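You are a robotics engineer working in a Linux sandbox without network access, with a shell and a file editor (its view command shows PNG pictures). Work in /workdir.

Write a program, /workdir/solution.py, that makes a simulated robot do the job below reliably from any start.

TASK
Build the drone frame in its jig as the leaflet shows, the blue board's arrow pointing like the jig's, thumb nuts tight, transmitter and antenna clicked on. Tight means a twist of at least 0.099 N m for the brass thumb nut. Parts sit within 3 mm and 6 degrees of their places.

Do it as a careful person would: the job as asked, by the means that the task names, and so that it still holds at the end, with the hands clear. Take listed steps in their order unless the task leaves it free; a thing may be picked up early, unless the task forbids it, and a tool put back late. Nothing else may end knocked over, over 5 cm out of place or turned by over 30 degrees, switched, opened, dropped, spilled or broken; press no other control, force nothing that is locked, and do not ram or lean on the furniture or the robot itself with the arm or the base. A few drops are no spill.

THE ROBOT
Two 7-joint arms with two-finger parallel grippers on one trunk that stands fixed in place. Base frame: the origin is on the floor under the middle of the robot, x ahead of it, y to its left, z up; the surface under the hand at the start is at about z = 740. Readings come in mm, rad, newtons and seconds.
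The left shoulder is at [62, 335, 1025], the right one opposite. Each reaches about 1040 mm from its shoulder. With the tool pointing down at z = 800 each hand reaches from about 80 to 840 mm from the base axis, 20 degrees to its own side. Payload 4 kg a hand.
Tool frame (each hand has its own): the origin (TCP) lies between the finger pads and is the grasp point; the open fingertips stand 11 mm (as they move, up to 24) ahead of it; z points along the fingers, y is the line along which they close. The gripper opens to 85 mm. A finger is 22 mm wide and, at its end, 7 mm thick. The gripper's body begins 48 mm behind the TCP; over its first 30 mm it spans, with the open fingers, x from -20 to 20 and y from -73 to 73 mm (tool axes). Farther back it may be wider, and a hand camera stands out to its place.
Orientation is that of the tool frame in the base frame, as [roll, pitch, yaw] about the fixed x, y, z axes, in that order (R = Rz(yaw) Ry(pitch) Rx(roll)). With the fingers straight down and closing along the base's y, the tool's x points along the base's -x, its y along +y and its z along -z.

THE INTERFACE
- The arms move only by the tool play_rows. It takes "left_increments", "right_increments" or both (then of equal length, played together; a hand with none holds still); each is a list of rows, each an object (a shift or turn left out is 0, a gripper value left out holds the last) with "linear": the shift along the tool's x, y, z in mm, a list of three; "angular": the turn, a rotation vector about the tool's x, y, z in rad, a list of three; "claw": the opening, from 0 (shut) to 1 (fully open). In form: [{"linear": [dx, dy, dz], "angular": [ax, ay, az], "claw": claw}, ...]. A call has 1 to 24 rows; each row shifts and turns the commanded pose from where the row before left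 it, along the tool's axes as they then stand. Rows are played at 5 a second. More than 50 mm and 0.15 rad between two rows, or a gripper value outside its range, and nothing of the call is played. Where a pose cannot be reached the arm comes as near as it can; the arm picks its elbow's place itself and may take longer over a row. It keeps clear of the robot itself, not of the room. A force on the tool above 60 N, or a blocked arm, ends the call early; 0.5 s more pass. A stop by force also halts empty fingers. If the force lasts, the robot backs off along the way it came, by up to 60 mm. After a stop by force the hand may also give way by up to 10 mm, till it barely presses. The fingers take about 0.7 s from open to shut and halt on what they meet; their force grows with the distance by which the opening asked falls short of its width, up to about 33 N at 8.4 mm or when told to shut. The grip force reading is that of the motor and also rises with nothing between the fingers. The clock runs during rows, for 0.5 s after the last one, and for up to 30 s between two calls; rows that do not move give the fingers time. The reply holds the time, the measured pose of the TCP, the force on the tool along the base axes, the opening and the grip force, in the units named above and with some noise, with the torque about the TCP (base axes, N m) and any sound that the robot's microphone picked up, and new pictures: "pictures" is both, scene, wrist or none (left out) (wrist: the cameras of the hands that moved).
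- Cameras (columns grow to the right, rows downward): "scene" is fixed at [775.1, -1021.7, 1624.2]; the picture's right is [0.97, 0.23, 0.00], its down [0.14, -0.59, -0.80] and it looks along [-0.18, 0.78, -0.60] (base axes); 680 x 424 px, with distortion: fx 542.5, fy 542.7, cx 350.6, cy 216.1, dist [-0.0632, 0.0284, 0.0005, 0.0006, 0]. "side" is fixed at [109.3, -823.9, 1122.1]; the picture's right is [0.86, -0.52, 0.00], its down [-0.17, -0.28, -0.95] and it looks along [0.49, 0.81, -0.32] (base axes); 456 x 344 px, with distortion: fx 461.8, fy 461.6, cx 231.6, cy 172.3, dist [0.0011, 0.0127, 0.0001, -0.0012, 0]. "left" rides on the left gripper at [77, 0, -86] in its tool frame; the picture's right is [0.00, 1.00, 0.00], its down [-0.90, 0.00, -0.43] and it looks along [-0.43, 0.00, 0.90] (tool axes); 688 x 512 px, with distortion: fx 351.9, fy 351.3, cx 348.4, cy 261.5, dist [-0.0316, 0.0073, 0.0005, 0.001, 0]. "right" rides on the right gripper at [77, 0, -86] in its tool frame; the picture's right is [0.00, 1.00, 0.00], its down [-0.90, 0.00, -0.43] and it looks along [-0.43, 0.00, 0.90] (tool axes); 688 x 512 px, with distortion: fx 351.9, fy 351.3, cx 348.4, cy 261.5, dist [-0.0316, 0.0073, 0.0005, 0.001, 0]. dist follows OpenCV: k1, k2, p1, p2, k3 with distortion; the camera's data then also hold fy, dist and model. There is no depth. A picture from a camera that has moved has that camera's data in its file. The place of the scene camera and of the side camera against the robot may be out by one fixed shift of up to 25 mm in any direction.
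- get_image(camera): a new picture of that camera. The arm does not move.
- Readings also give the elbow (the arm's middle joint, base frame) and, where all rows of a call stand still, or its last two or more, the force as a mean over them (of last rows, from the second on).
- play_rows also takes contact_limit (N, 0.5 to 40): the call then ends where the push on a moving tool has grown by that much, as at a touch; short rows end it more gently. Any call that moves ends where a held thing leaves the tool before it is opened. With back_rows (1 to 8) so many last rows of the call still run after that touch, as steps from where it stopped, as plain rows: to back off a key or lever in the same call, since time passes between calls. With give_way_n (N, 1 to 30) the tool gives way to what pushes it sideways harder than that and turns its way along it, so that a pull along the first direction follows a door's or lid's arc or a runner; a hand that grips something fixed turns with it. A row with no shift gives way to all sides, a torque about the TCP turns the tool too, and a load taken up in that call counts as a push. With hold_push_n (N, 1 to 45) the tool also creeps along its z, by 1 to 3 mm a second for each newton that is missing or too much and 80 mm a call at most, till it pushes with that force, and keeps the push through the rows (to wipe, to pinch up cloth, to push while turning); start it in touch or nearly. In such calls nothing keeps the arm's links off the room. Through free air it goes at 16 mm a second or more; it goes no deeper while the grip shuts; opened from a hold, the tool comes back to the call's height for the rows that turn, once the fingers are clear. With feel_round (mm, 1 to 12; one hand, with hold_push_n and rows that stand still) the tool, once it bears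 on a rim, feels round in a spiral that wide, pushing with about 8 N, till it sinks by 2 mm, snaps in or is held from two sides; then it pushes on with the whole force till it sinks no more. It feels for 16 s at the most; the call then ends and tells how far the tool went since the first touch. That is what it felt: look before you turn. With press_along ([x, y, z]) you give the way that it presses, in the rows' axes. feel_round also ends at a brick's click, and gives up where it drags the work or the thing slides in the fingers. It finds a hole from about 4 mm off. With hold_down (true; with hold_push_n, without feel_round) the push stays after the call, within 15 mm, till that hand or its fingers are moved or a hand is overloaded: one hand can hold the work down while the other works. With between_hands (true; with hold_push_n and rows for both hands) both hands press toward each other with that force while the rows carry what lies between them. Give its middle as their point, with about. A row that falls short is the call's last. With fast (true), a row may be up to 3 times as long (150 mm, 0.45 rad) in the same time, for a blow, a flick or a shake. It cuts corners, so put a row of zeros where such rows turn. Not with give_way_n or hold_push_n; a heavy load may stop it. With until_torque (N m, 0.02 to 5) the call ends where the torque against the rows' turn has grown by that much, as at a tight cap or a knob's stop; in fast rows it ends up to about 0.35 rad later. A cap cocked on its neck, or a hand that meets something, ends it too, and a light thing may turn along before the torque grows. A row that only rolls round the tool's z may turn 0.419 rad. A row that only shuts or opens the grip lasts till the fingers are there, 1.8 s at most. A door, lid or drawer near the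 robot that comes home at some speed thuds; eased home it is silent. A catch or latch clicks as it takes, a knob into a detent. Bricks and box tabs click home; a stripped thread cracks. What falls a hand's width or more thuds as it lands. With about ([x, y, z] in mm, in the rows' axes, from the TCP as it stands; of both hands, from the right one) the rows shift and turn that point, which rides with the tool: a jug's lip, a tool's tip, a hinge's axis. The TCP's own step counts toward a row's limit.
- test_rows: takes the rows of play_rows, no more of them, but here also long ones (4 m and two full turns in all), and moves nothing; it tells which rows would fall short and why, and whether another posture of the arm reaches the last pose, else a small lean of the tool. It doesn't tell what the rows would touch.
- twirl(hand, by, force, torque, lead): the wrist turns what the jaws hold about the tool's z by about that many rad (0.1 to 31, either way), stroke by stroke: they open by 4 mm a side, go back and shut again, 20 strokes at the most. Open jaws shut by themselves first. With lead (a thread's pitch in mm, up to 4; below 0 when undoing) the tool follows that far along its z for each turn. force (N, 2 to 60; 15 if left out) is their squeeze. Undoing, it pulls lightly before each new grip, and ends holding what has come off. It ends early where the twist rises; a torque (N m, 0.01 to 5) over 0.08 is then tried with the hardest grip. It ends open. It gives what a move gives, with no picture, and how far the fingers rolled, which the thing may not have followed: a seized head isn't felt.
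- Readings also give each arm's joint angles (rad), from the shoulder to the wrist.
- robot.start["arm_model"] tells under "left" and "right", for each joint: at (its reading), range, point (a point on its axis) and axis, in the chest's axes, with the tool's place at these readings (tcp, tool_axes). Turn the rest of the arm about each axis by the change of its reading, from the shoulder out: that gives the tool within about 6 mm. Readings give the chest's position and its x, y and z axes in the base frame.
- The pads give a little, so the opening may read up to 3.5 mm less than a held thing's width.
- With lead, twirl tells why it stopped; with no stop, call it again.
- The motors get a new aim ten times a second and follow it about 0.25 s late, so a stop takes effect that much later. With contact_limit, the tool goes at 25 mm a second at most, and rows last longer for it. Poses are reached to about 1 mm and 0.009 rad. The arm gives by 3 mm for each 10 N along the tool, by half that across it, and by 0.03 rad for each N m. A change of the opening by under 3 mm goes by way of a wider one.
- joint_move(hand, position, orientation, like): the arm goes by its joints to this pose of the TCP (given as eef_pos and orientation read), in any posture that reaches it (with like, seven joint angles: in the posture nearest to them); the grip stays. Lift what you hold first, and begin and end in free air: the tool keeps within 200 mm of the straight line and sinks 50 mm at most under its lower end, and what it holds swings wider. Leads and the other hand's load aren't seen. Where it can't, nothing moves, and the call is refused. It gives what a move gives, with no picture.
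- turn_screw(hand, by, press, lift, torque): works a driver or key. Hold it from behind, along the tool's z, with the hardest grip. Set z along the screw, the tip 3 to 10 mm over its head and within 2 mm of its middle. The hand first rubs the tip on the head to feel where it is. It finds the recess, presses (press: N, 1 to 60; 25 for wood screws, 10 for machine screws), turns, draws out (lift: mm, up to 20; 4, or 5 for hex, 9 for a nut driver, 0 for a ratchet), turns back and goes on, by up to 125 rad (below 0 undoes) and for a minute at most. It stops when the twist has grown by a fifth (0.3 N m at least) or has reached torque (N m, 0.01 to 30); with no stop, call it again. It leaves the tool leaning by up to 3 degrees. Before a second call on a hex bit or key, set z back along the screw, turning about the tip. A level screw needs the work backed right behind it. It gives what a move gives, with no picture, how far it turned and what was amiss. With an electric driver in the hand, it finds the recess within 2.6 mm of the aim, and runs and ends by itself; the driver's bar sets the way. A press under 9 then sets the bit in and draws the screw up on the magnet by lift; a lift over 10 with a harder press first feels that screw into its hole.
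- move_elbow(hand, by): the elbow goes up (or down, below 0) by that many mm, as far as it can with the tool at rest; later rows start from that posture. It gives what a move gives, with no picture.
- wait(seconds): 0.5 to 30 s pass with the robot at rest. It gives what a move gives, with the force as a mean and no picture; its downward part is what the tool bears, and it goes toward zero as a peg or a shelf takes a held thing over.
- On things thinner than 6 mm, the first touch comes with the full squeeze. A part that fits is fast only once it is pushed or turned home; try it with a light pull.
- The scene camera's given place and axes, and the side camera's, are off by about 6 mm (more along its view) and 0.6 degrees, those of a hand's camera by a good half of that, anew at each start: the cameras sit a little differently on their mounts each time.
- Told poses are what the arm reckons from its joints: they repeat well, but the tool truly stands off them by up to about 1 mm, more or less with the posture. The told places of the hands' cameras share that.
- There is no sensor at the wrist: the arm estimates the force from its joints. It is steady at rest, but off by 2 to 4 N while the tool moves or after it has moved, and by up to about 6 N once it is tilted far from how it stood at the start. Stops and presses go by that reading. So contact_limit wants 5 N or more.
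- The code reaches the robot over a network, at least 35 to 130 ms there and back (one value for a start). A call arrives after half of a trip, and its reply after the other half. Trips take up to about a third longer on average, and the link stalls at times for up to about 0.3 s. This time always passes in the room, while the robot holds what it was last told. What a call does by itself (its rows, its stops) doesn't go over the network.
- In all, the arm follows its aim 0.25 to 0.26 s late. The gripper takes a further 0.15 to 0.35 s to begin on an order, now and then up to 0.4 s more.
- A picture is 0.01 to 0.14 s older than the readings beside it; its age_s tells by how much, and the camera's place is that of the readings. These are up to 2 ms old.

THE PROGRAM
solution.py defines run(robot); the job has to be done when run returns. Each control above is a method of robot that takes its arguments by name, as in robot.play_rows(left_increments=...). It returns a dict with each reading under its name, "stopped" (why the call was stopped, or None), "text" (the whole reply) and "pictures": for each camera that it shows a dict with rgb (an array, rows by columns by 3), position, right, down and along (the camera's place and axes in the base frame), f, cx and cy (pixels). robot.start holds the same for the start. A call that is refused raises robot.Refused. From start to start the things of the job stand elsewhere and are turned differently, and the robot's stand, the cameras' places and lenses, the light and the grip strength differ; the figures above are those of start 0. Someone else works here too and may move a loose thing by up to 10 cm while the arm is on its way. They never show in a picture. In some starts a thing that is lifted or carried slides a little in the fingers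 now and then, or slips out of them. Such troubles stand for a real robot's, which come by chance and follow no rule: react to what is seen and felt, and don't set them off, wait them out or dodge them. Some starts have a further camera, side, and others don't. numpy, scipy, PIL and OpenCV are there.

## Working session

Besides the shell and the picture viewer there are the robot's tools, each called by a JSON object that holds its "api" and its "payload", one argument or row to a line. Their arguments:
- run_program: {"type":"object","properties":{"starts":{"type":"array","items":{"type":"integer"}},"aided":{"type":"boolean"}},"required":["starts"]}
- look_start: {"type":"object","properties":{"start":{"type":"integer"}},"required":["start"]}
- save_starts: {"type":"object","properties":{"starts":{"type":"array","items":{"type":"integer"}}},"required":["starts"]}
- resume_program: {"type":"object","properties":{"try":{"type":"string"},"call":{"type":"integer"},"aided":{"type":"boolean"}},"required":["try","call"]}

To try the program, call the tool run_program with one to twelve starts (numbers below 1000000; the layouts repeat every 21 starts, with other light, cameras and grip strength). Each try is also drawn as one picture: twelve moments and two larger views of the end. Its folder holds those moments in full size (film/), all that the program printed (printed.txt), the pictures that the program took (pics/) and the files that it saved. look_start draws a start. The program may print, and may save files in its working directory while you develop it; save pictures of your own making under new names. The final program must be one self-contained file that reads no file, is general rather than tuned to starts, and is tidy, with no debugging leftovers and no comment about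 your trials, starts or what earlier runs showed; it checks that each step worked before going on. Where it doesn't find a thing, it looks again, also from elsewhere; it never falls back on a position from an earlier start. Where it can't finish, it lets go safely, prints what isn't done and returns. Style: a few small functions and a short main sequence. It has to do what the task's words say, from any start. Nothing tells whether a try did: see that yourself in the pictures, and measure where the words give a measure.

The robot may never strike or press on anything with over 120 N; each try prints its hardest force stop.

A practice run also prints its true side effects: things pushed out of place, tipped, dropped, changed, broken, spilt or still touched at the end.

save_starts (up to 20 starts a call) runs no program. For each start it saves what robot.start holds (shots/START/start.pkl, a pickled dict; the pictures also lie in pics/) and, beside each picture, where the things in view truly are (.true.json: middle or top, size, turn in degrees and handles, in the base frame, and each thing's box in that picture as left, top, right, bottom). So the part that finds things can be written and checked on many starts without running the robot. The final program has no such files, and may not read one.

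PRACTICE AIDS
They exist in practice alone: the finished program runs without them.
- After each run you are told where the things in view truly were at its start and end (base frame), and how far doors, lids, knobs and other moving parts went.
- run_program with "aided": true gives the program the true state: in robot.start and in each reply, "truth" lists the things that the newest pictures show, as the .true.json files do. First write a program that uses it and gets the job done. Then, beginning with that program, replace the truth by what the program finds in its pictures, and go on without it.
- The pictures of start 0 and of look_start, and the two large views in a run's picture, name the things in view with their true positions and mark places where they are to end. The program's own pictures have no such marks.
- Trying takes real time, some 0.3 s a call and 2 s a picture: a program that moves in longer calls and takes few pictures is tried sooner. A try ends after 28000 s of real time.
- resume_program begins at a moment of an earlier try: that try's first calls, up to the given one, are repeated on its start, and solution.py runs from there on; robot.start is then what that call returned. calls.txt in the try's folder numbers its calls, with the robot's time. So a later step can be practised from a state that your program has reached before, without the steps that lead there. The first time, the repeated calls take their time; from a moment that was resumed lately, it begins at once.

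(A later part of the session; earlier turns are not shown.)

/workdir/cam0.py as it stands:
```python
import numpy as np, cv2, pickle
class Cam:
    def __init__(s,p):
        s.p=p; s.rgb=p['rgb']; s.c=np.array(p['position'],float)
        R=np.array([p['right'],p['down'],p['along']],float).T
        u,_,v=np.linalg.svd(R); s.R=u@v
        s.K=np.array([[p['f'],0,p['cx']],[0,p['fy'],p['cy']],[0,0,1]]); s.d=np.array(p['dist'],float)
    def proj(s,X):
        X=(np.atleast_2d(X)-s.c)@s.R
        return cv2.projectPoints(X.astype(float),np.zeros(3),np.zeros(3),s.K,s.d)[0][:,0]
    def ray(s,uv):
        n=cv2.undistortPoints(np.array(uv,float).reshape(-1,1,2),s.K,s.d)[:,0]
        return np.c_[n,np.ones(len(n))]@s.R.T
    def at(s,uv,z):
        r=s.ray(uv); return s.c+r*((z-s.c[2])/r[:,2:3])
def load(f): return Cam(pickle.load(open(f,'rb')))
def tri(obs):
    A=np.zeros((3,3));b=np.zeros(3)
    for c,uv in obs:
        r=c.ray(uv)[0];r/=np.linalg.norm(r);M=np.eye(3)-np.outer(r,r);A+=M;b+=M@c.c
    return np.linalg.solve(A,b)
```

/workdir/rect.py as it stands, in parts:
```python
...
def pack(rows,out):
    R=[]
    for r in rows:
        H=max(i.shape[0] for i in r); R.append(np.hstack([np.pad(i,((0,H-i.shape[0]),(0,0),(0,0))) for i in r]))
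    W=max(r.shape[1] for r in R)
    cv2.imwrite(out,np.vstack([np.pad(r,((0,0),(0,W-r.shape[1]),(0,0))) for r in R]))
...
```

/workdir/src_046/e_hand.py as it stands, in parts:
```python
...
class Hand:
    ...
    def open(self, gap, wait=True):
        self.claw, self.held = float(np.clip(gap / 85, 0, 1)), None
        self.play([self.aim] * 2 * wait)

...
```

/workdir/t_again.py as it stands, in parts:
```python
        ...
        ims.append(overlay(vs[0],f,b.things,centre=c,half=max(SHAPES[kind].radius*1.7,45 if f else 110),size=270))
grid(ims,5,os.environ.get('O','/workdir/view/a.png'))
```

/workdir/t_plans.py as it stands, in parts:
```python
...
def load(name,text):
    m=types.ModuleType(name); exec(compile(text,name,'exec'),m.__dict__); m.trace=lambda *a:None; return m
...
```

View /workdir/runs/046_start239/film.png

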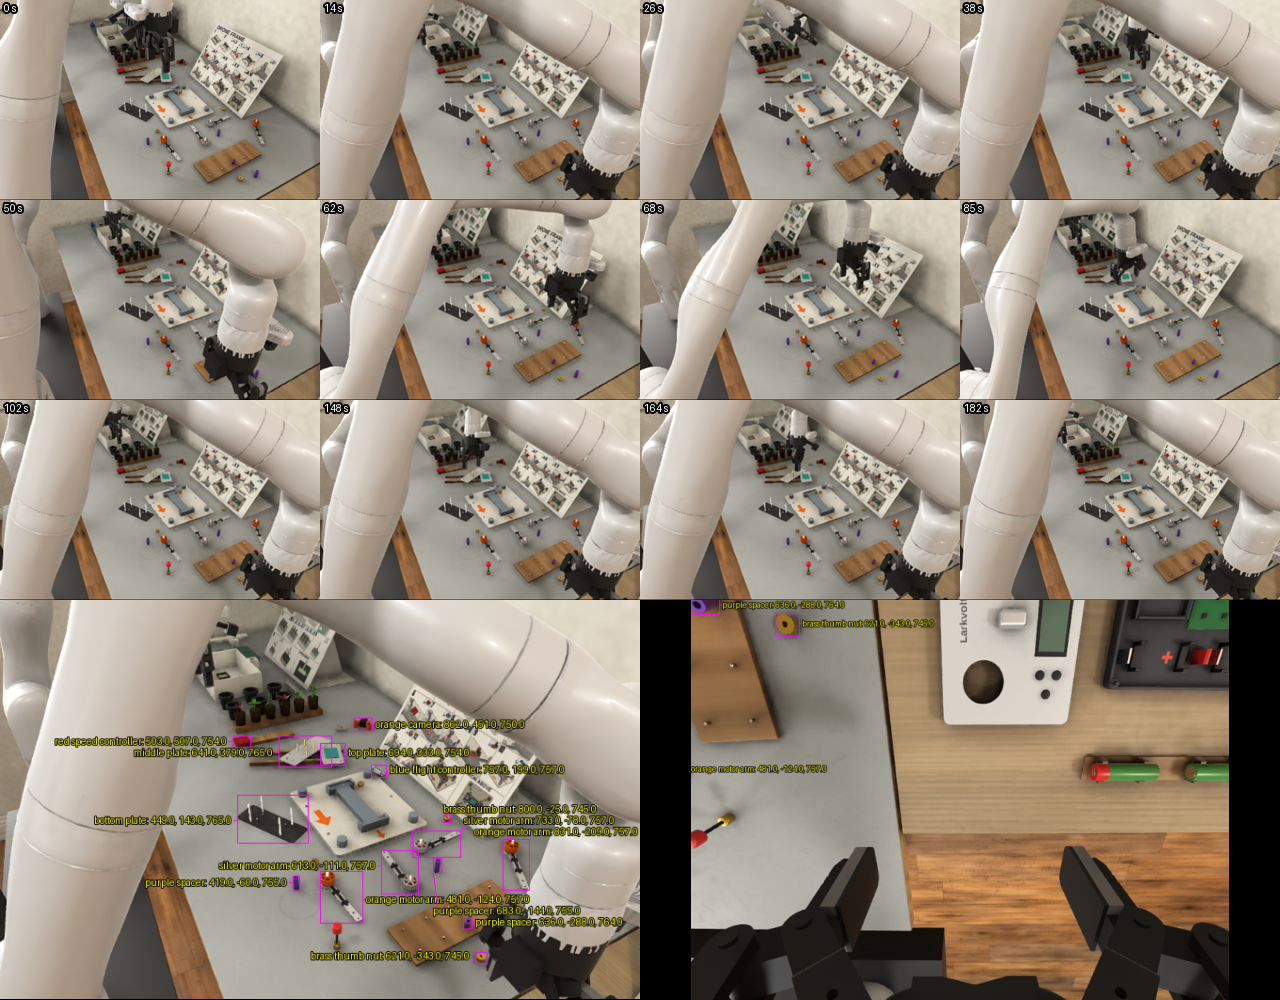

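View /workdir/runs/046_start232/film.png

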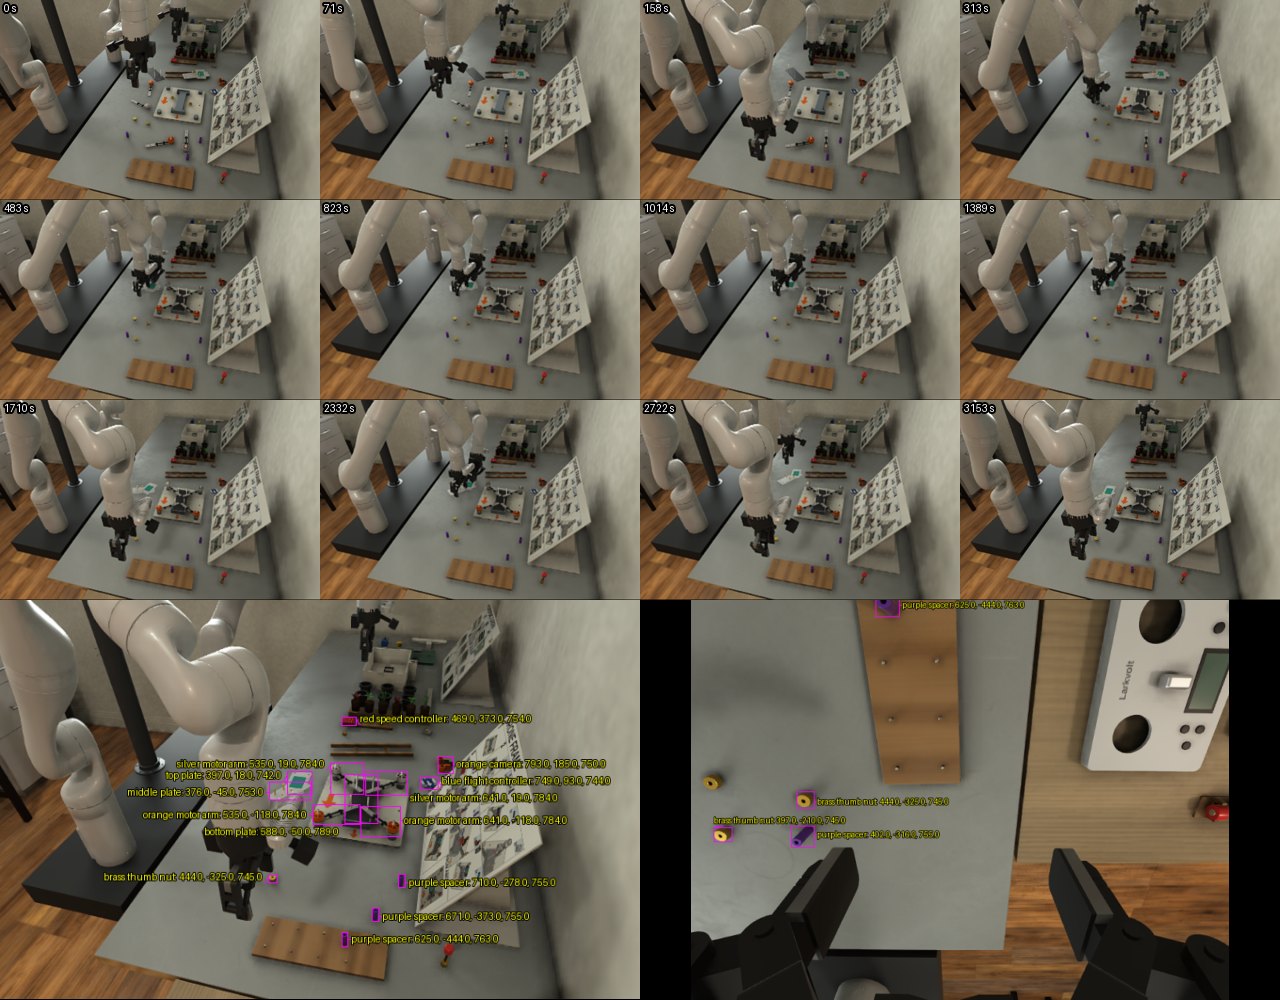

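View /workdir/runs/046_start238/film.png

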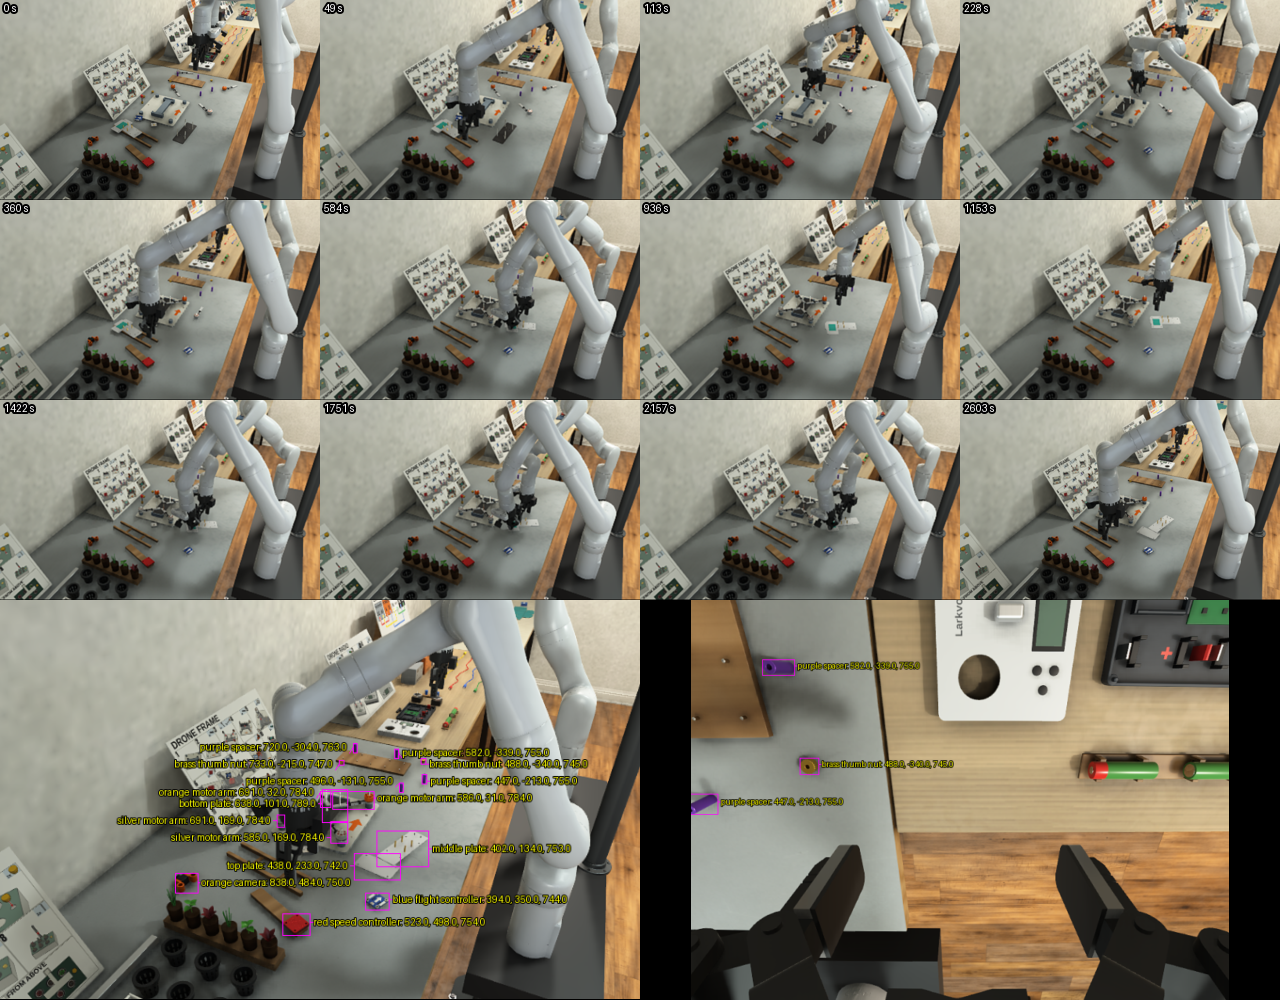

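```bash
cd /workdir; cat > cs.py <<'E'
import sys,glob,json,cv2,numpy as np
from rect import pack
def calls(run):
    return [(int(w[0]),float(w[1]),w[3]) for w in map(str.split,open(f'runs/{run}/calls.txt'))]
def pics(run):
    fs=sorted([f for f in glob.glob(f'runs/{run}/pics/*.png')],key=lambda f:int(f.split('/')[-1].split('_')[0]))
    ts=[c for c in calls(run) if c[2]=='get_image']
    return list(zip(ts,fs[len(fs)-len(ts):]))
if __name__=='__main__':
    run=sys.argv[1]; P=pics(run); last=(0,0)
    out=''
    for k,(c,f) in enumerate(P):
        j=json.load(open(f[:-3]+'json'))
        if c[1]>float(sys.argv[2]):
            gap=c[0]-last[0]
            if gap>4: out+=f'\n[{gap} calls {c[1]-last[1]:.0f}s] t={c[1]:.0f} c{c[0]}:'
            out+=f" #{k}{f.split('_')[-1][0]}{j['position'][2]-740:.0f}"
        last=c
    print(out)
E
python cs.py 046_start232 380; python cs.py 046_start238 380
```

```text
 #56l244 #57l216 #58l164
[10 calls 19s] t=407 c279: #59l135
[7 calls 8s] t=415 c286: #60l232 #61l232
[107 calls 221s] t=639 c396: #62l275 #63l274 #64l274 #65l274 #66l274 #67l275 #68l274 #69l275 #70l232 #71l231 #72l218 #73l153
[8 calls 16s] t=692 c437: #74l136
[7 calls 9s] t=701 c444: #75l232 #76l232
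[74 calls 153s] t=857 c521: #77l275 #78l275 #79l274 #80l274 #81l274 #82l274 #83l274 #84l274 #85l232 #86l231 #87l218 #88l153
[8 calls 14s] t=906 c562: #89l136
[7 calls 9s] t=915 c569: #90l231 #91l232
[82 calls 169s] t=1086 c654: #92l275 #93l274 #94l274 #95l275 #96l274 #97l274 #98l274 #99l274 #100l233 #101l232 #102l217 #103l152
[8 calls 15s] t=1136 c695: #104l135
[7 calls 9s] t=1145 c702: #105l231 #106l232
[69 calls 140s] t=1287 c774: #107l275 #108l274 #109l274 #110l274 #111l273 #112l275 #113l275 #114l274 #115l232 #116l232 #117l218 #118l153
[8 calls 14s] t=1338 c815: #119l134
[7 calls 9s] t=1347 c822: #120l231 #121l232
[53 calls 108s] t=1457 c878: #122l275 #123l274 #124l274 #125l275 #126l273 #127l274 #128l275 #129l274 #130l232 #131l232 #132l218 #133l151
[8 calls 14s] t=1506 c919: #134l136
[7 calls 9s] t=1515 c926: #135l232 #136l233
[78 calls 160s] t=1677 c1007: #137l274 #138l274 #139l275 #140l275 #141l275 #142l274 #143l274 #144l274 #145l232 #146l232 #147l217 #148l153
[8 calls 15s] t=1729 c1048: #149l135
[7 calls 9s] t=1738 c1055: #150l231 #151l232
[78 calls 160s] t=1900 c1136: #152l275 #153l275 #154l275 #155l274 #156l275 #157l274 #158l274 #159l274 #160l233 #161l232 #162l218 #163l152
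[8 calls 14s] t=1950 c1177: #164l136
[7 calls 9s] t=1958 c1184: #165l232 #166l232
[69 calls 141s] t=2101 c1256: #167l273 #168l274 #169l274 #170l274 #171l275 #172l274 #173l275 #174l274 #175l232 #176l232 #177l217 #178l152
[8 calls 14s] t=2150 c1297: #179l136
[7 calls 9s] t=2158 c1304: #180l231 #181l231
[101 calls 212s] t=2372 c1408: #182l275 #183l274 #184l274 #185l274 #186l274 #187l274 #188l274 #189l275 #190l233 #191l232 #192l217 #193l152
[8 calls 13s] t=2420 c1449: #194l136
[7 calls 9s] t=2429 c1456: #195l232 #196l233
[108 calls 220s] t=2650 c1567: #197r275 #198r275 #199r275 #200r274 #201l274 #202l274 #203l274 #204l275 #205r233 #206r232 #207r215 #208r152
[10 calls 16s] t=2710 c1612: #209r135
[8 calls 14s] t=2723 c1620: #210l232 #211l232
[73 calls 146s] t=2872 c1696: #212l273 #213l274 #214l274 #215l274 #216l274 #217l274 #218l275 #219l274 #220l233 #221l233 #222l217 #223l153
[8 calls 14s] t=2922 c1737: #224l136
[7 calls 8s] t=2930 c1744: #225l232 #226l232
[92 calls 190s] t=3122 c1839: #227r274 #228r274 #229r275 #230r274 #231l274 #232l274 #233l274 #234l274

[10 calls 15s] t=383 c246: #52l274 #53l274 #54l275 #55l275
[5 calls 41s] t=430 c260: #56r180
[5 calls 11s] t=442 c265: #57l275 #58l275 #59l275 #60l275 #61l214 #62l147
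[9 calls 12s] t=477 c290: #63l194 #64l184
[13 calls 16s] t=495 c306: #65l179 #66l248 #67l248 #68l216 #69l164
[8 calls 16s] t=524 c326: #70l134
[7 calls 8s] t=532 c333: #71l232 #72l232
[75 calls 160s] t=694 c411: #73l274 #74l275 #75l275 #76l275 #77l276 #78l275 #79l275 #80l274 #81l233 #82l232 #83l216 #84l152
[8 calls 14s] t=746 c452: #85l135
[7 calls 10s] t=756 c459: #86l232 #87l232
[56 calls 117s] t=876 c518: #88l275 #89l275 #90l275 #91l274 #92l275 #93l274 #94l274 #95l275 #96l233 #97l232 #98l216 #99l152
[10 calls 16s] t=928 c561: #100l136
[7 calls 9s] t=937 c568: #101l232 #102l232
[90 calls 187s] t=1126 c661: #103l275 #104l275 #105l274 #106l274 #107l274 #108l274 #109l274 #110l275 #111l233 #112l232 #113l216 #114l152
[8 calls 14s] t=1178 c702: #115l137
[7 calls 10s] t=1187 c709: #116l232 #117l232
[58 calls 122s] t=1312 c770: #118l275 #119l275 #120l274 #121l274 #122l274 #123l275 #124l275 #125l275 #126l232 #127l232 #128l216 #129l152
[9 calls 16s] t=1364 c812: #130l132
[7 calls 9s] t=1373 c819: #131l231 #132l232
[84 calls 178s] t=1553 c906: #133l274 #134l275 #135l276 #136l274 #137l275 #138l274 #139l274 #140l275 #141l232 #142l232 #143l216 #144l152
[8 calls 13s] t=1609 c947: #145l135
[7 calls 9s] t=1618 c954: #146l233 #147l232
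[95 calls 196s] t=1816 c1052: #148l274 #149l274 #150l274 #151l275 #152l276 #153l274 #154l275 #155l275 #156l232 #157l232 #158l217 #159l152
[8 calls 14s] t=1871 c1093: #160l134
[7 calls 9s] t=1880 c1100: #161l231 #162l232
[57 calls 118s] t=2000 c1160: #163l276 #164l275 #165l275 #166l275 #167l275 #168l275 #169l275 #170l275 #171l233 #172l232 #173l215 #174l151
[8 calls 15s] t=2050 c1201: #175l136
[7 calls 9s] t=2059 c1208: #176l233 #177l233
[160 calls 343s] t=2404 c1371: #178l274 #179l276 #180l275 #181l274 #182l274 #183l275 #184l275 #185l275 #186l234 #187l233 #188l216 #189l152
[8 calls 14s] t=2452 c1412: #190l134
[7 calls 8s] t=2460 c1419: #191l234 #192l233 #193l274 #194l274 #195l275 #196l274 #197l276 #198l274 #199l274 #200l275 #201l326 #202l330 #203l346 #204l336 #205l315 #206l336 #207l316 #208l324 #209l314 #210r330 #211r320 #212r332 #213r343 #214r343 #215r339 #216r334 #217r338 #218r320 #219l335 #220l314 #221l334 #222l330 #223l333 #224l313 #225l332 #226l323 #227l335 #228r327 #229r317 #230r328 #231r317 #232r313 #233r322 #234r328 #235r335 #236r326
```

```bash
cd /workdir; cat > cp.py <<'E'
from cs import *
def top(f,centre,half=110,z=744,s=1.6):
    j=json.load(open(f[:-3]+'json')); im=cv2.imread(f); R=np.array([j['right'],j['down'],j['along']]); p=np.array(j['position'])
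    if centre is None:
        d=R[2]+0.2*0; d=R[2]-0.2*R[1]*0; centre=(p+d*(z-p[2])/d[2])[:2]+(0,0)
    n=int(2*half*s); g=np.stack(np.meshgrid(np.linspace(half,-half,n),np.linspace(half,-half,n),indexing='ij'),-1)+centre
    P=np.c_[g.reshape(-1,2),np.full(n*n,z)]
    uv=cv2.projectPoints((P-p)@R.T,np.zeros(3),np.zeros(3),np.array([[j['f'],0,j['cx']],[0,j['fy'],j['cy']],[0,0,1]]),np.array(j['dist'],float))[0].reshape(n,n,2).astype('f')
    return cv2.remap(im,uv[...,0],uv[...,1],cv2.INTER_CUBIC)
if __name__=='__main__':
    P=pics(sys.argv[1]); ims=[]
    for k in map(int,sys.argv[3:]):
        j=json.load(open(P[k][1][:-3]+'json'))
        im=cv2.imread(P[k][1]); im=(255*(im/255)**0.75).astype('uint8')
        im=cv2.resize(im[20:400,130:570],None,fx=float(sys.argv[2]),fy=float(sys.argv[2]),interpolation=cv2.INTER_AREA)
        cv2.putText(im,str(k),(5,20),0,0.7,(0,255,255),2); ims.append(im)
    n=4 if float(sys.argv[2])<0.9 else 3
    pack([ims[i:i+n] for i in range(0,len(ims),n)],'/workdir/view/a.png')
E
python cp.py 046_start232 0.8 60 75 90 105 120 135 150 165 180 195 210 225 ; cp view/a.png view/b.png; python cp.py 046_start238 0.8 71 86 101 116 131 146 161 176 186 189 190 191
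```

```text
(no output)
```

View /workdir/view/b.png

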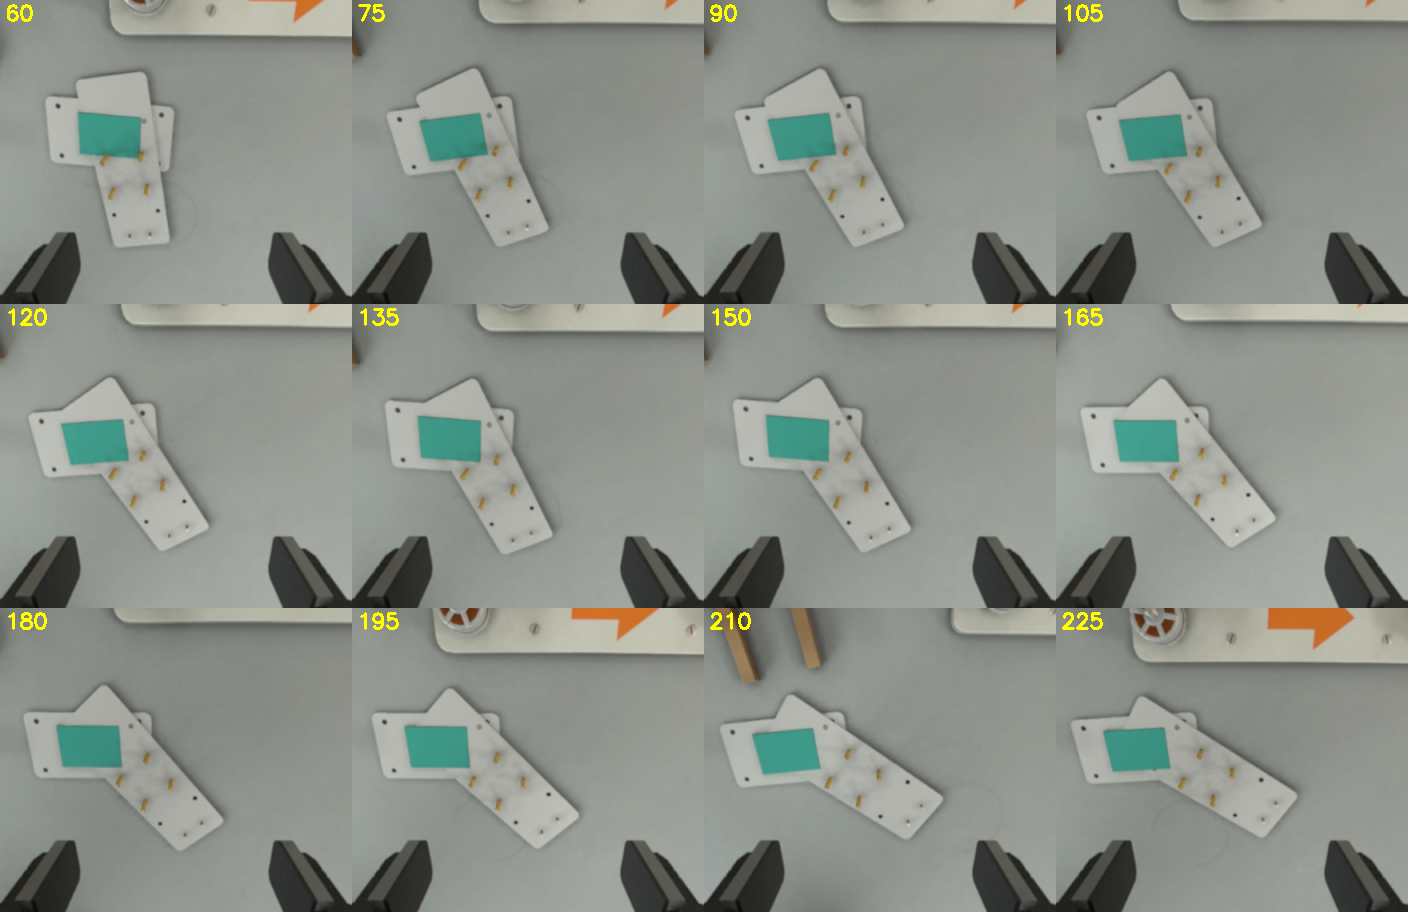

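View /workdir/view/a.png

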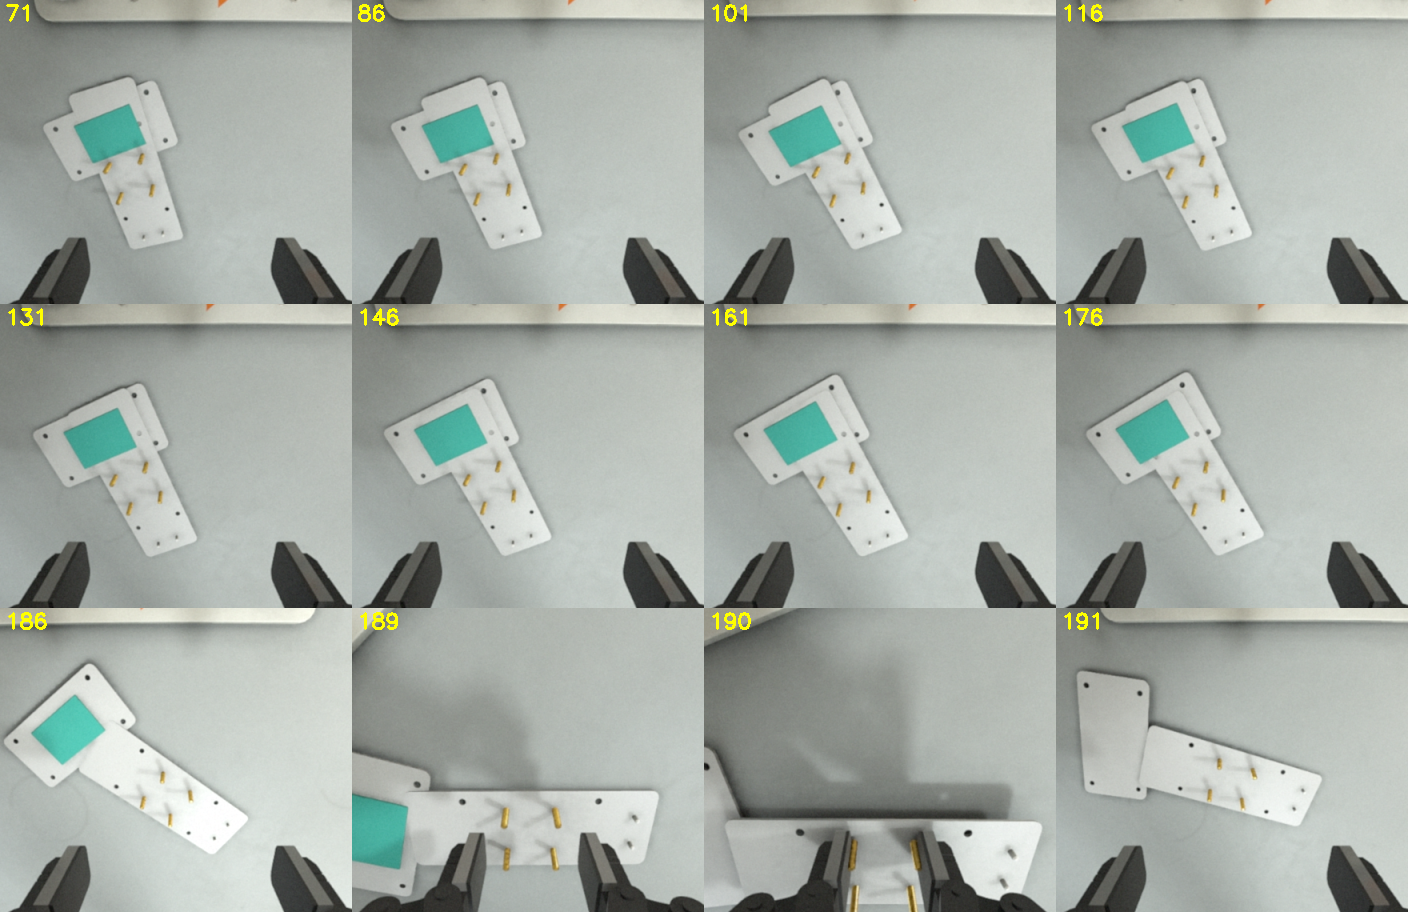

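```bash
cd /workdir; cat strokes.py; python strokes.py runs/042_start190 runs/043_start217 runs/042_start196 runs/043_start228 2>&1 | cut -c1-220; cat tg
```

```text
import re,glob,sys,numpy as np
for d in sorted(glob.glob(f'/workdir/runs/{sys.argv[1]}_start*')):
    cur=[];out=[];stop=''
    for l in open(d+'/log.txt'):
        w=l.split()
        if len(w)<2: continue
        if w[1]=='tug':
            v=[float(x) for x in re.findall(r'-?\d+\.?\d*',l)]
            cur.append(v+[bool(stop)])
        elif w[1]=='.':
            stop='stopped' in l or 'blocked' in l
        elif w[1]=='again' and cur:
            a=np.array(cur[:-8]); cur=[]
            F=np.linalg.norm(a[:,2:4],axis=1)
            print(d[-3:],f"t0 {a[0,0]:.0f} dur {a[-1,0]-a[0,0]:.0f} n {len(a)} span@10 {a[min(10,len(a)-1),1]:.1f} last3 {a[-3:,1]} F {F[-3:].round()} holderFz {a[[3,-3,-2,-1],7].round()} holder moved {(a[-2,11:14]-a[0,11:14]).round(1)} stopped {bool(a[-1,-1])}")
#!/bin/bash
# tg RUN t0 t1 [every]
G="tug" ./lg $1 $2 $3 | awk -v n=${4:-1} '{c++; if(n>1 && c%n!=1) next; print}' | sed -E 's/, /,/g; s/tug //' | cut -c1-120
```

```bash
cd /workdir; python strokes.py 042 | grep -v "^207" | cut -c1-200;  python strokes.py 043 | cut -c1-200; G='EXP (line|pair)' ./lg 042_start190 | cut -c1-120 | awk 'NR%3!=1' | head -40
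```

```text
190 t0 462 dur 233 n 106 span@10 7.9 last3 [29.59 29.91 30.15] F [26. 27.  1.] holderFz [37. 39. 38. 39.] holder moved [  0.1 -12.4   0.1] stopped False
190 t0 808 dur 257 n 117 span@10 7.2 last3 [26.61 26.88 27.34] F [27. 26.  1.] holderFz [36. 39. 39. 39.] holder moved [ -0.2 -13.2   0.2] stopped False
190 t0 1179 dur 218 n 99 span@10 7.3 last3 [24.98 25.44 26.77] F [26. 26.  1.] holderFz [38. 38. 38. 37.] holder moved [  0.4 -11.8   0.2] stopped False
190 t0 1517 dur 268 n 122 span@10 7.2 last3 [25.86 26.07 26.29] F [26. 25.  2.] holderFz [38. 39. 39. 38.] holder moved [ -0.9 -12.9  -0.2] stopped False
190 t0 1901 dur 253 n 115 span@10 7.2 last3 [23.99 24.31 24.78] F [27. 26.  1.] holderFz [37. 38. 38. 37.] holder moved [ -1.3 -11.8   0.1] stopped False
190 t0 2271 dur 244 n 111 span@10 7.0 last3 [25.34 25.61 25.8 ] F [26. 26.  1.] holderFz [38. 39. 39. 37.] holder moved [ -0.2 -12.8   0. ] stopped False
190 t0 2634 dur 294 n 134 span@10 8.4 last3 [31.84 32.16 32.52] F [27. 26.  1.] holderFz [36. 38. 38.  1.] holder moved [  0.2 -12.7   0.2] stopped True
190 t0 3043 dur 251 n 114 span@10 8.4 last3 [44.26 44.55 45.14] F [25. 26.  1.] holderFz [37. 40. 40. 38.] holder moved [ -1.9 -12.5   0.2] stopped False
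191 t0 485 dur 386 n 179 span@10 7.6 last3 [36.14 36.55 38.56] F [26. 26.  1.] holderFz [38. 38. 41. 37.] holder moved [ -0.7 -11.5   0.2] stopped False
191 t0 978 dur 258 n 120 span@10 8.3 last3 [47.49 47.93 48.46] F [26. 26. 25.] holderFz [37. 37. 37. 37.] holder moved [ -1.5 -14.2   0.1] stopped False
191 t0 1555 dur 7 n 4 span@10 31.7 last3 [11.08 21.66 31.68] F [1. 1. 1.] holderFz [37. 38. 38. 37.] holder moved [ 0.3 -0.2  0. ] stopped False
194 t0 439 dur 172 n 80 span@10 7.7 last3 [29.32 30.25 31.43] F [25. 26.  2.] holderFz [38. 39. 37.  3.] holder moved [ -0.5 -11.    0.2] stopped True
194 t0 737 dur 409 n 188 span@10 7.7 last3 [47.56 47.88 48.29] F [26. 26.  2.] holderFz [38. 38. 38. 36.] holder moved [ -1.4 -13.3   0.1] stopped False
194 t0 1252 dur 168 n 78 span@10 7.6 last3 [36.21 36.79 37.37] F [26. 24.  1.] holderFz [37. 38. 38. 38.] holder moved [ -1.2 -13.1   0. ] stopped False
196 t0 438 dur 147 n 69 span@10 7.2 last3 [30.2  30.54 32.14] F [26. 26.  2.] holderFz [37. 37. 36. 37.] holder moved [-0.4 -9.  -0.3] stopped False
196 t0 698 dur 340 n 158 span@10 6.4 last3 [31.99 31.99 32.18] F [26. 27.  2.] holderFz [37. 37. 37. 33.] holder moved [ -0.8 -10.1  -0.1] stopped False
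196 t0 1152 dur 152 n 71 span@10 6.3 last3 [27.99 28.23 28.47] F [25. 26.  0.] holderFz [36. 37. 37. 38.] holder moved [ 0.5 -8.9  0. ] stopped False
196 t0 1415 dur 136 n 64 span@10 6.1 last3 [26.68 27.16 27.55] F [25. 25.  1.] holderFz [38. 37. 37. 34.] holder moved [ -0.8 -10.3   0. ] stopped False
196 t0 1658 dur 220 n 103 span@10 6.1 last3 [46.86 47.27 47.97] F [25. 25.  1.] holderFz [36. 39. 38.  4.] holder moved [ -1.4 -10.   -0.2] stopped True
196 t0 1984 dur 7 n 4 span@10 32.7 last3 [10.97 21.57 32.7 ] F [1. 1. 1.] holderFz [36. 37. 37. 36.] holder moved [ 0.3 -0.1  0. ] stopped False
199 t0 405 dur 173 n 80 span@10 8.5 last3 [31.94 32.4  33.95] F [27. 26.  2.] holderFz [37. 38. 38. 37.] holder moved [  0.  -12.7  -0.2] stopped False
205 t0 519 dur 101 n 46 span@10 8.3 last3 [19.99 20.25 20.42] F [26. 25.  2.] holderFz [37. 39. 39. 36.] holder moved [-3.1 11.9 -0.3] stopped False
205 t0 734 dur 168 n 76 span@10 8.6 last3 [22.58 23.02 23.07] F [26. 26.  1.] holderFz [36. 38. 38. 37.] holder moved [-1.4 13.   0.1] stopped False
205 t0 1019 dur 184 n 83 span@10 8.3 last3 [28.84 29.27 30.03] F [27. 24.  2.] holderFz [38. 37. 38. 36.] holder moved [-0.3 11.2  0.2] stopped False
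205 t0 1313 dur 267 n 120 span@10 6.9 last3 [39.34 39.65 40.04] F [26. 27.  2.] holderFz [38. 37. 37. 39.] holder moved [-2.1 11.4  0. ] stopped False
206 t0 388 dur 230 n 108 span@10 8.0 last3 [41.45 42.1  42.44] F [27. 27.  0.] holderFz [37. 37. 37. 37.] holder moved [-1.7 12.4  0. ] stopped False
208 t0 462 dur 205 n 96 span@10 7.3 last3 [46.03 46.56 47.34] F [26. 25.  1.] holderFz [37. 36. 36. 36.] holder moved [  0.  -10.2  -0.1] stopped False
209 t0 463 dur 236 n 109 span@10 8.9 last3 [47.1  47.92 48.39] F [26. 26. 25.] holderFz [36. 38. 39. 39.] holder moved [-0.5 11.9  0.1] stopped False
209 t0 811 dur 137 n 64 span@10 8.9 last3 [34.49 34.69 35.2 ] F [26. 25.  1.] holderFz [39. 38. 37. 38.] holder moved [-1.1 14.2 -0.1] stopped False
212 t0 459 dur 386 n 180 span@10 8.1 last3 [36.55 36.96 37.47] F [26. 26.  0.] holderFz [37. 38. 38. 36.] holder moved [ -0.5 -12.6   0. ] stopped False
212 t0 952 dur 252 n 118 span@10 9.2 last3 [47.32 48.15 48.65] F [27. 26. 25.] holderFz [36. 38. 38. 38.] holder moved [ -1.9 -15.8  -0.4] stopped False
217 t0 438 dur 102 n 48 span@10 7.5 last3 [26.73 27.56 29.57] F [25. 25.  0.] holderFz [36. 38. 37. 38.] holder moved [-0.5 -9.4 -0.3] stopped False
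217 t0 647 dur 217 n 101 span@10 9.3 last3 [33.08 33.28 33.4 ] F [27. 26.  3.] holderFz [37. 37. 37. 38.] holder moved [ -0.5 -10.2   0. ] stopped False
217 t0 980 dur 316 n 147 span@10 7.5 last3 [31.4  31.67 31.8 ] F [25. 26.  2.] holderFz [37. 37. 37. 36.] holder moved [ -0.7 -10.6   0.1] stopped False
217 t0 1403 dur 154 n 72 span@10 7.0 last3 [29.52 29.74 30.05] F [25. 26.  1.] holderFz [36. 37. 38. 37.] holder moved [ -1.6 -10.8  -0.1] stopped False
217 t0 1667 dur 120 n 56 span@10 7.5 last3 [34.49 37.23 37.57] F [25. 24.  2.] holderFz [36. 37. 36. 38.] holder moved [-1.  -9.1 -0.5] stopped False
217 t0 1894 dur 74 n 35 span@10 10.2 last3 [23.38 24.15 24.9 ] F [25. 25.  2.] holderFz [37. 37. 37. 37.] holder moved [ -1.  -11.4   0.2] stopped False
226 t0 478 dur 87 n 41 span@10 6.6 last3 [18.67 18.67 18.76] F [26. 25.  2.] holderFz [37. 37. 37.  3.] holder moved [-2.1 11.2  0. ] stopped True
226 t0 680 dur 439 n 200 span@10 6.4 last3 [23.36 23.45 23.55] F [26. 26. 27.] holderFz [37. 37. 37. 37.] holder moved [-2.6 15.9 -0.3] stopped False
226 t0 1236 dur 150 n 69 span@10 7.0 last3 [29.88 31.6  32.26] F [25. 26.  1.] holderFz [37. 37. 38. 36.] holder moved [-0.7  9.2  0. ] stopped False
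226 t0 1496 dur 49 n 23 span@10 7.9 last3 [11.32 11.64 12.12] F [25. 27.  1.] holderFz [36. 38. 38. 38.] holder moved [-0.8 11.7  0.1] stopped False
228 t0 453 dur 125 n 59 span@10 7.9 last3 [21.88 22.31 22.6 ] F [25. 27.  2.] holderFz [36. 37. 36. 36.] holder moved [ -0.5 -14.8  -0.2] stopped False
228 t0 696 dur 163 n 77 span@10 6.1 last3 [27.6  28.01 28.5 ] F [25. 26.  1.] holderFz [37. 37. 37. 36.] holder moved [ -1.8 -12.2  -0.3] stopped False
228 t0 966 dur 428 n 200 span@10 6.5 last3 [34.01 34.01 34.06] F [27. 28. 27.] holderFz [36. 37. 37. 37.] holder moved [ -3.8 -17.2  -0.2] stopped False
228 t0 1495 dur 214 n 101 span@10 5.2 last3 [23.07 23.89 24.91] F [27. 26.  1.] holderFz [37. 37. 37.  1.] holder moved [ -0.9 -11.2  -0.2] stopped True
228 t0 1816 dur 129 n 61 span@10 6.8 last3 [25.76 26.32 27.36] F [26. 24.  1.] holderFz [36. 37. 36.  2.] holder moved [ -0.7 -11.2   0.2] stopped True
228 t0 2048 dur 204 n 96 span@10 5.8 last3 [23.67 23.87 24.04] F [26. 25.  2.] holderFz [36. 38. 38. 38.] holder moved [ -0.6 -13.4   0.3] stopped False
229 t0 447 dur 220 n 100 span@10 7.8 last3 [43.61 44.5  44.94] F [26. 26.  4.] holderFz [36. 38. 38. 38.] holder moved [  0.4 -11.1   0.1] stopped False
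416.2 EXP line [[15.0, -15.0], [38.0, 43.0]] 2.71 0.00 52.98
436.2 EXP pair [32.50 9.66 -2.11 y-101.6 t-0.0,-0.1]
749.1 EXP pair [37.37 14.71 -1.11 y-107.4 t0.4,-0.6]
764.3 EXP line [[15.0, -15.0], [61.0, 43.0]] 2.40 0.00 56.34
783.9 EXP line [[15.0, -15.0], [61.0, 43.0]] 2.40 0.00 56.81
1121.9 EXP pair [43.68 15.08 -1.24 y-117.5 t0.2,-0.5]
1154.3 EXP pair [43.61 15.02 -1.83 y-117.6 t0.0,-0.0]
1154.3 EXP line [[15.0, -15.0], [72.0, 39.0]] 2.43 0.00 58.92
1466.9 EXP line [[15.0, -15.0], [81.0, 33.0]] 2.38 0.00 59.21
1485.4 EXP pair [48.50 14.60 -1.81 y-125.0 t0.0,-0.1]
1841.5 EXP pair [54.10 13.15 -2.04 y-133.0 t0.0,-0.0]
1856.4 EXP line [[15.0, -15.0], [88.0, 29.0]] 2.29 0.00 57.22
1874.5 EXP line [[15.0, -15.0], [89.0, 27.0]] 2.30 0.00 57.58
2209.0 EXP pair [60.44 10.21 -1.28 y-141.5 t-0.1,-0.5]
2243.0 EXP pair [60.25 10.35 -2.18 y-141.5 t0.0,-0.1]
2243.0 EXP line [[15.0, -15.0], [91.0, 27.0]] 2.17 0.00 53.82
2586.0 EXP line [[-15.0, -15.0], [103.0, 13.0]] 1.90 0.00 47.51
2604.2 EXP pair [65.73 8.51 -2.39 y-151.2 t0.0,-0.1]
2985.3 EXP pair [76.81 4.63 -1.27 y-161.6 t-0.1,-1.2]
2999.7 EXP line [[-15.0, -15.0], [111.0, 10.0]] 1.41 0.00 35.10
3017.9 EXP line [[-15.0, -15.0], [111.0, 10.0]] 1.41 0.00 35.19
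```

```bash
cd /workdir; python - <<'E'
from cs import *
P=pics('046_start239'); ims=[]
for c,f in P[-6:]:
    j=json.load(open(f[:-3]+'json')); im=cv2.imread(f); R=np.array([j['right'],j['down'],j['along']]); q=R@(np.array([757,199,757] if c[1]>160 else [689,226,752])-j['position']); u,v=int(j['cx']+j['f']*q[0]/q[2]),int(j['cy']+j['f']*q[1]/q[2])
    im=cv2.copyMakeBorder(im,100,100,100,100,0)[v+30:v+170,u+30:u+170]; ims.append(cv2.resize(im,(420,420),interpolation=cv2.INTER_CUBIC))
pack([ims[:3],ims[3:]],'view/a.png')
E
```

```text
(no output)
```

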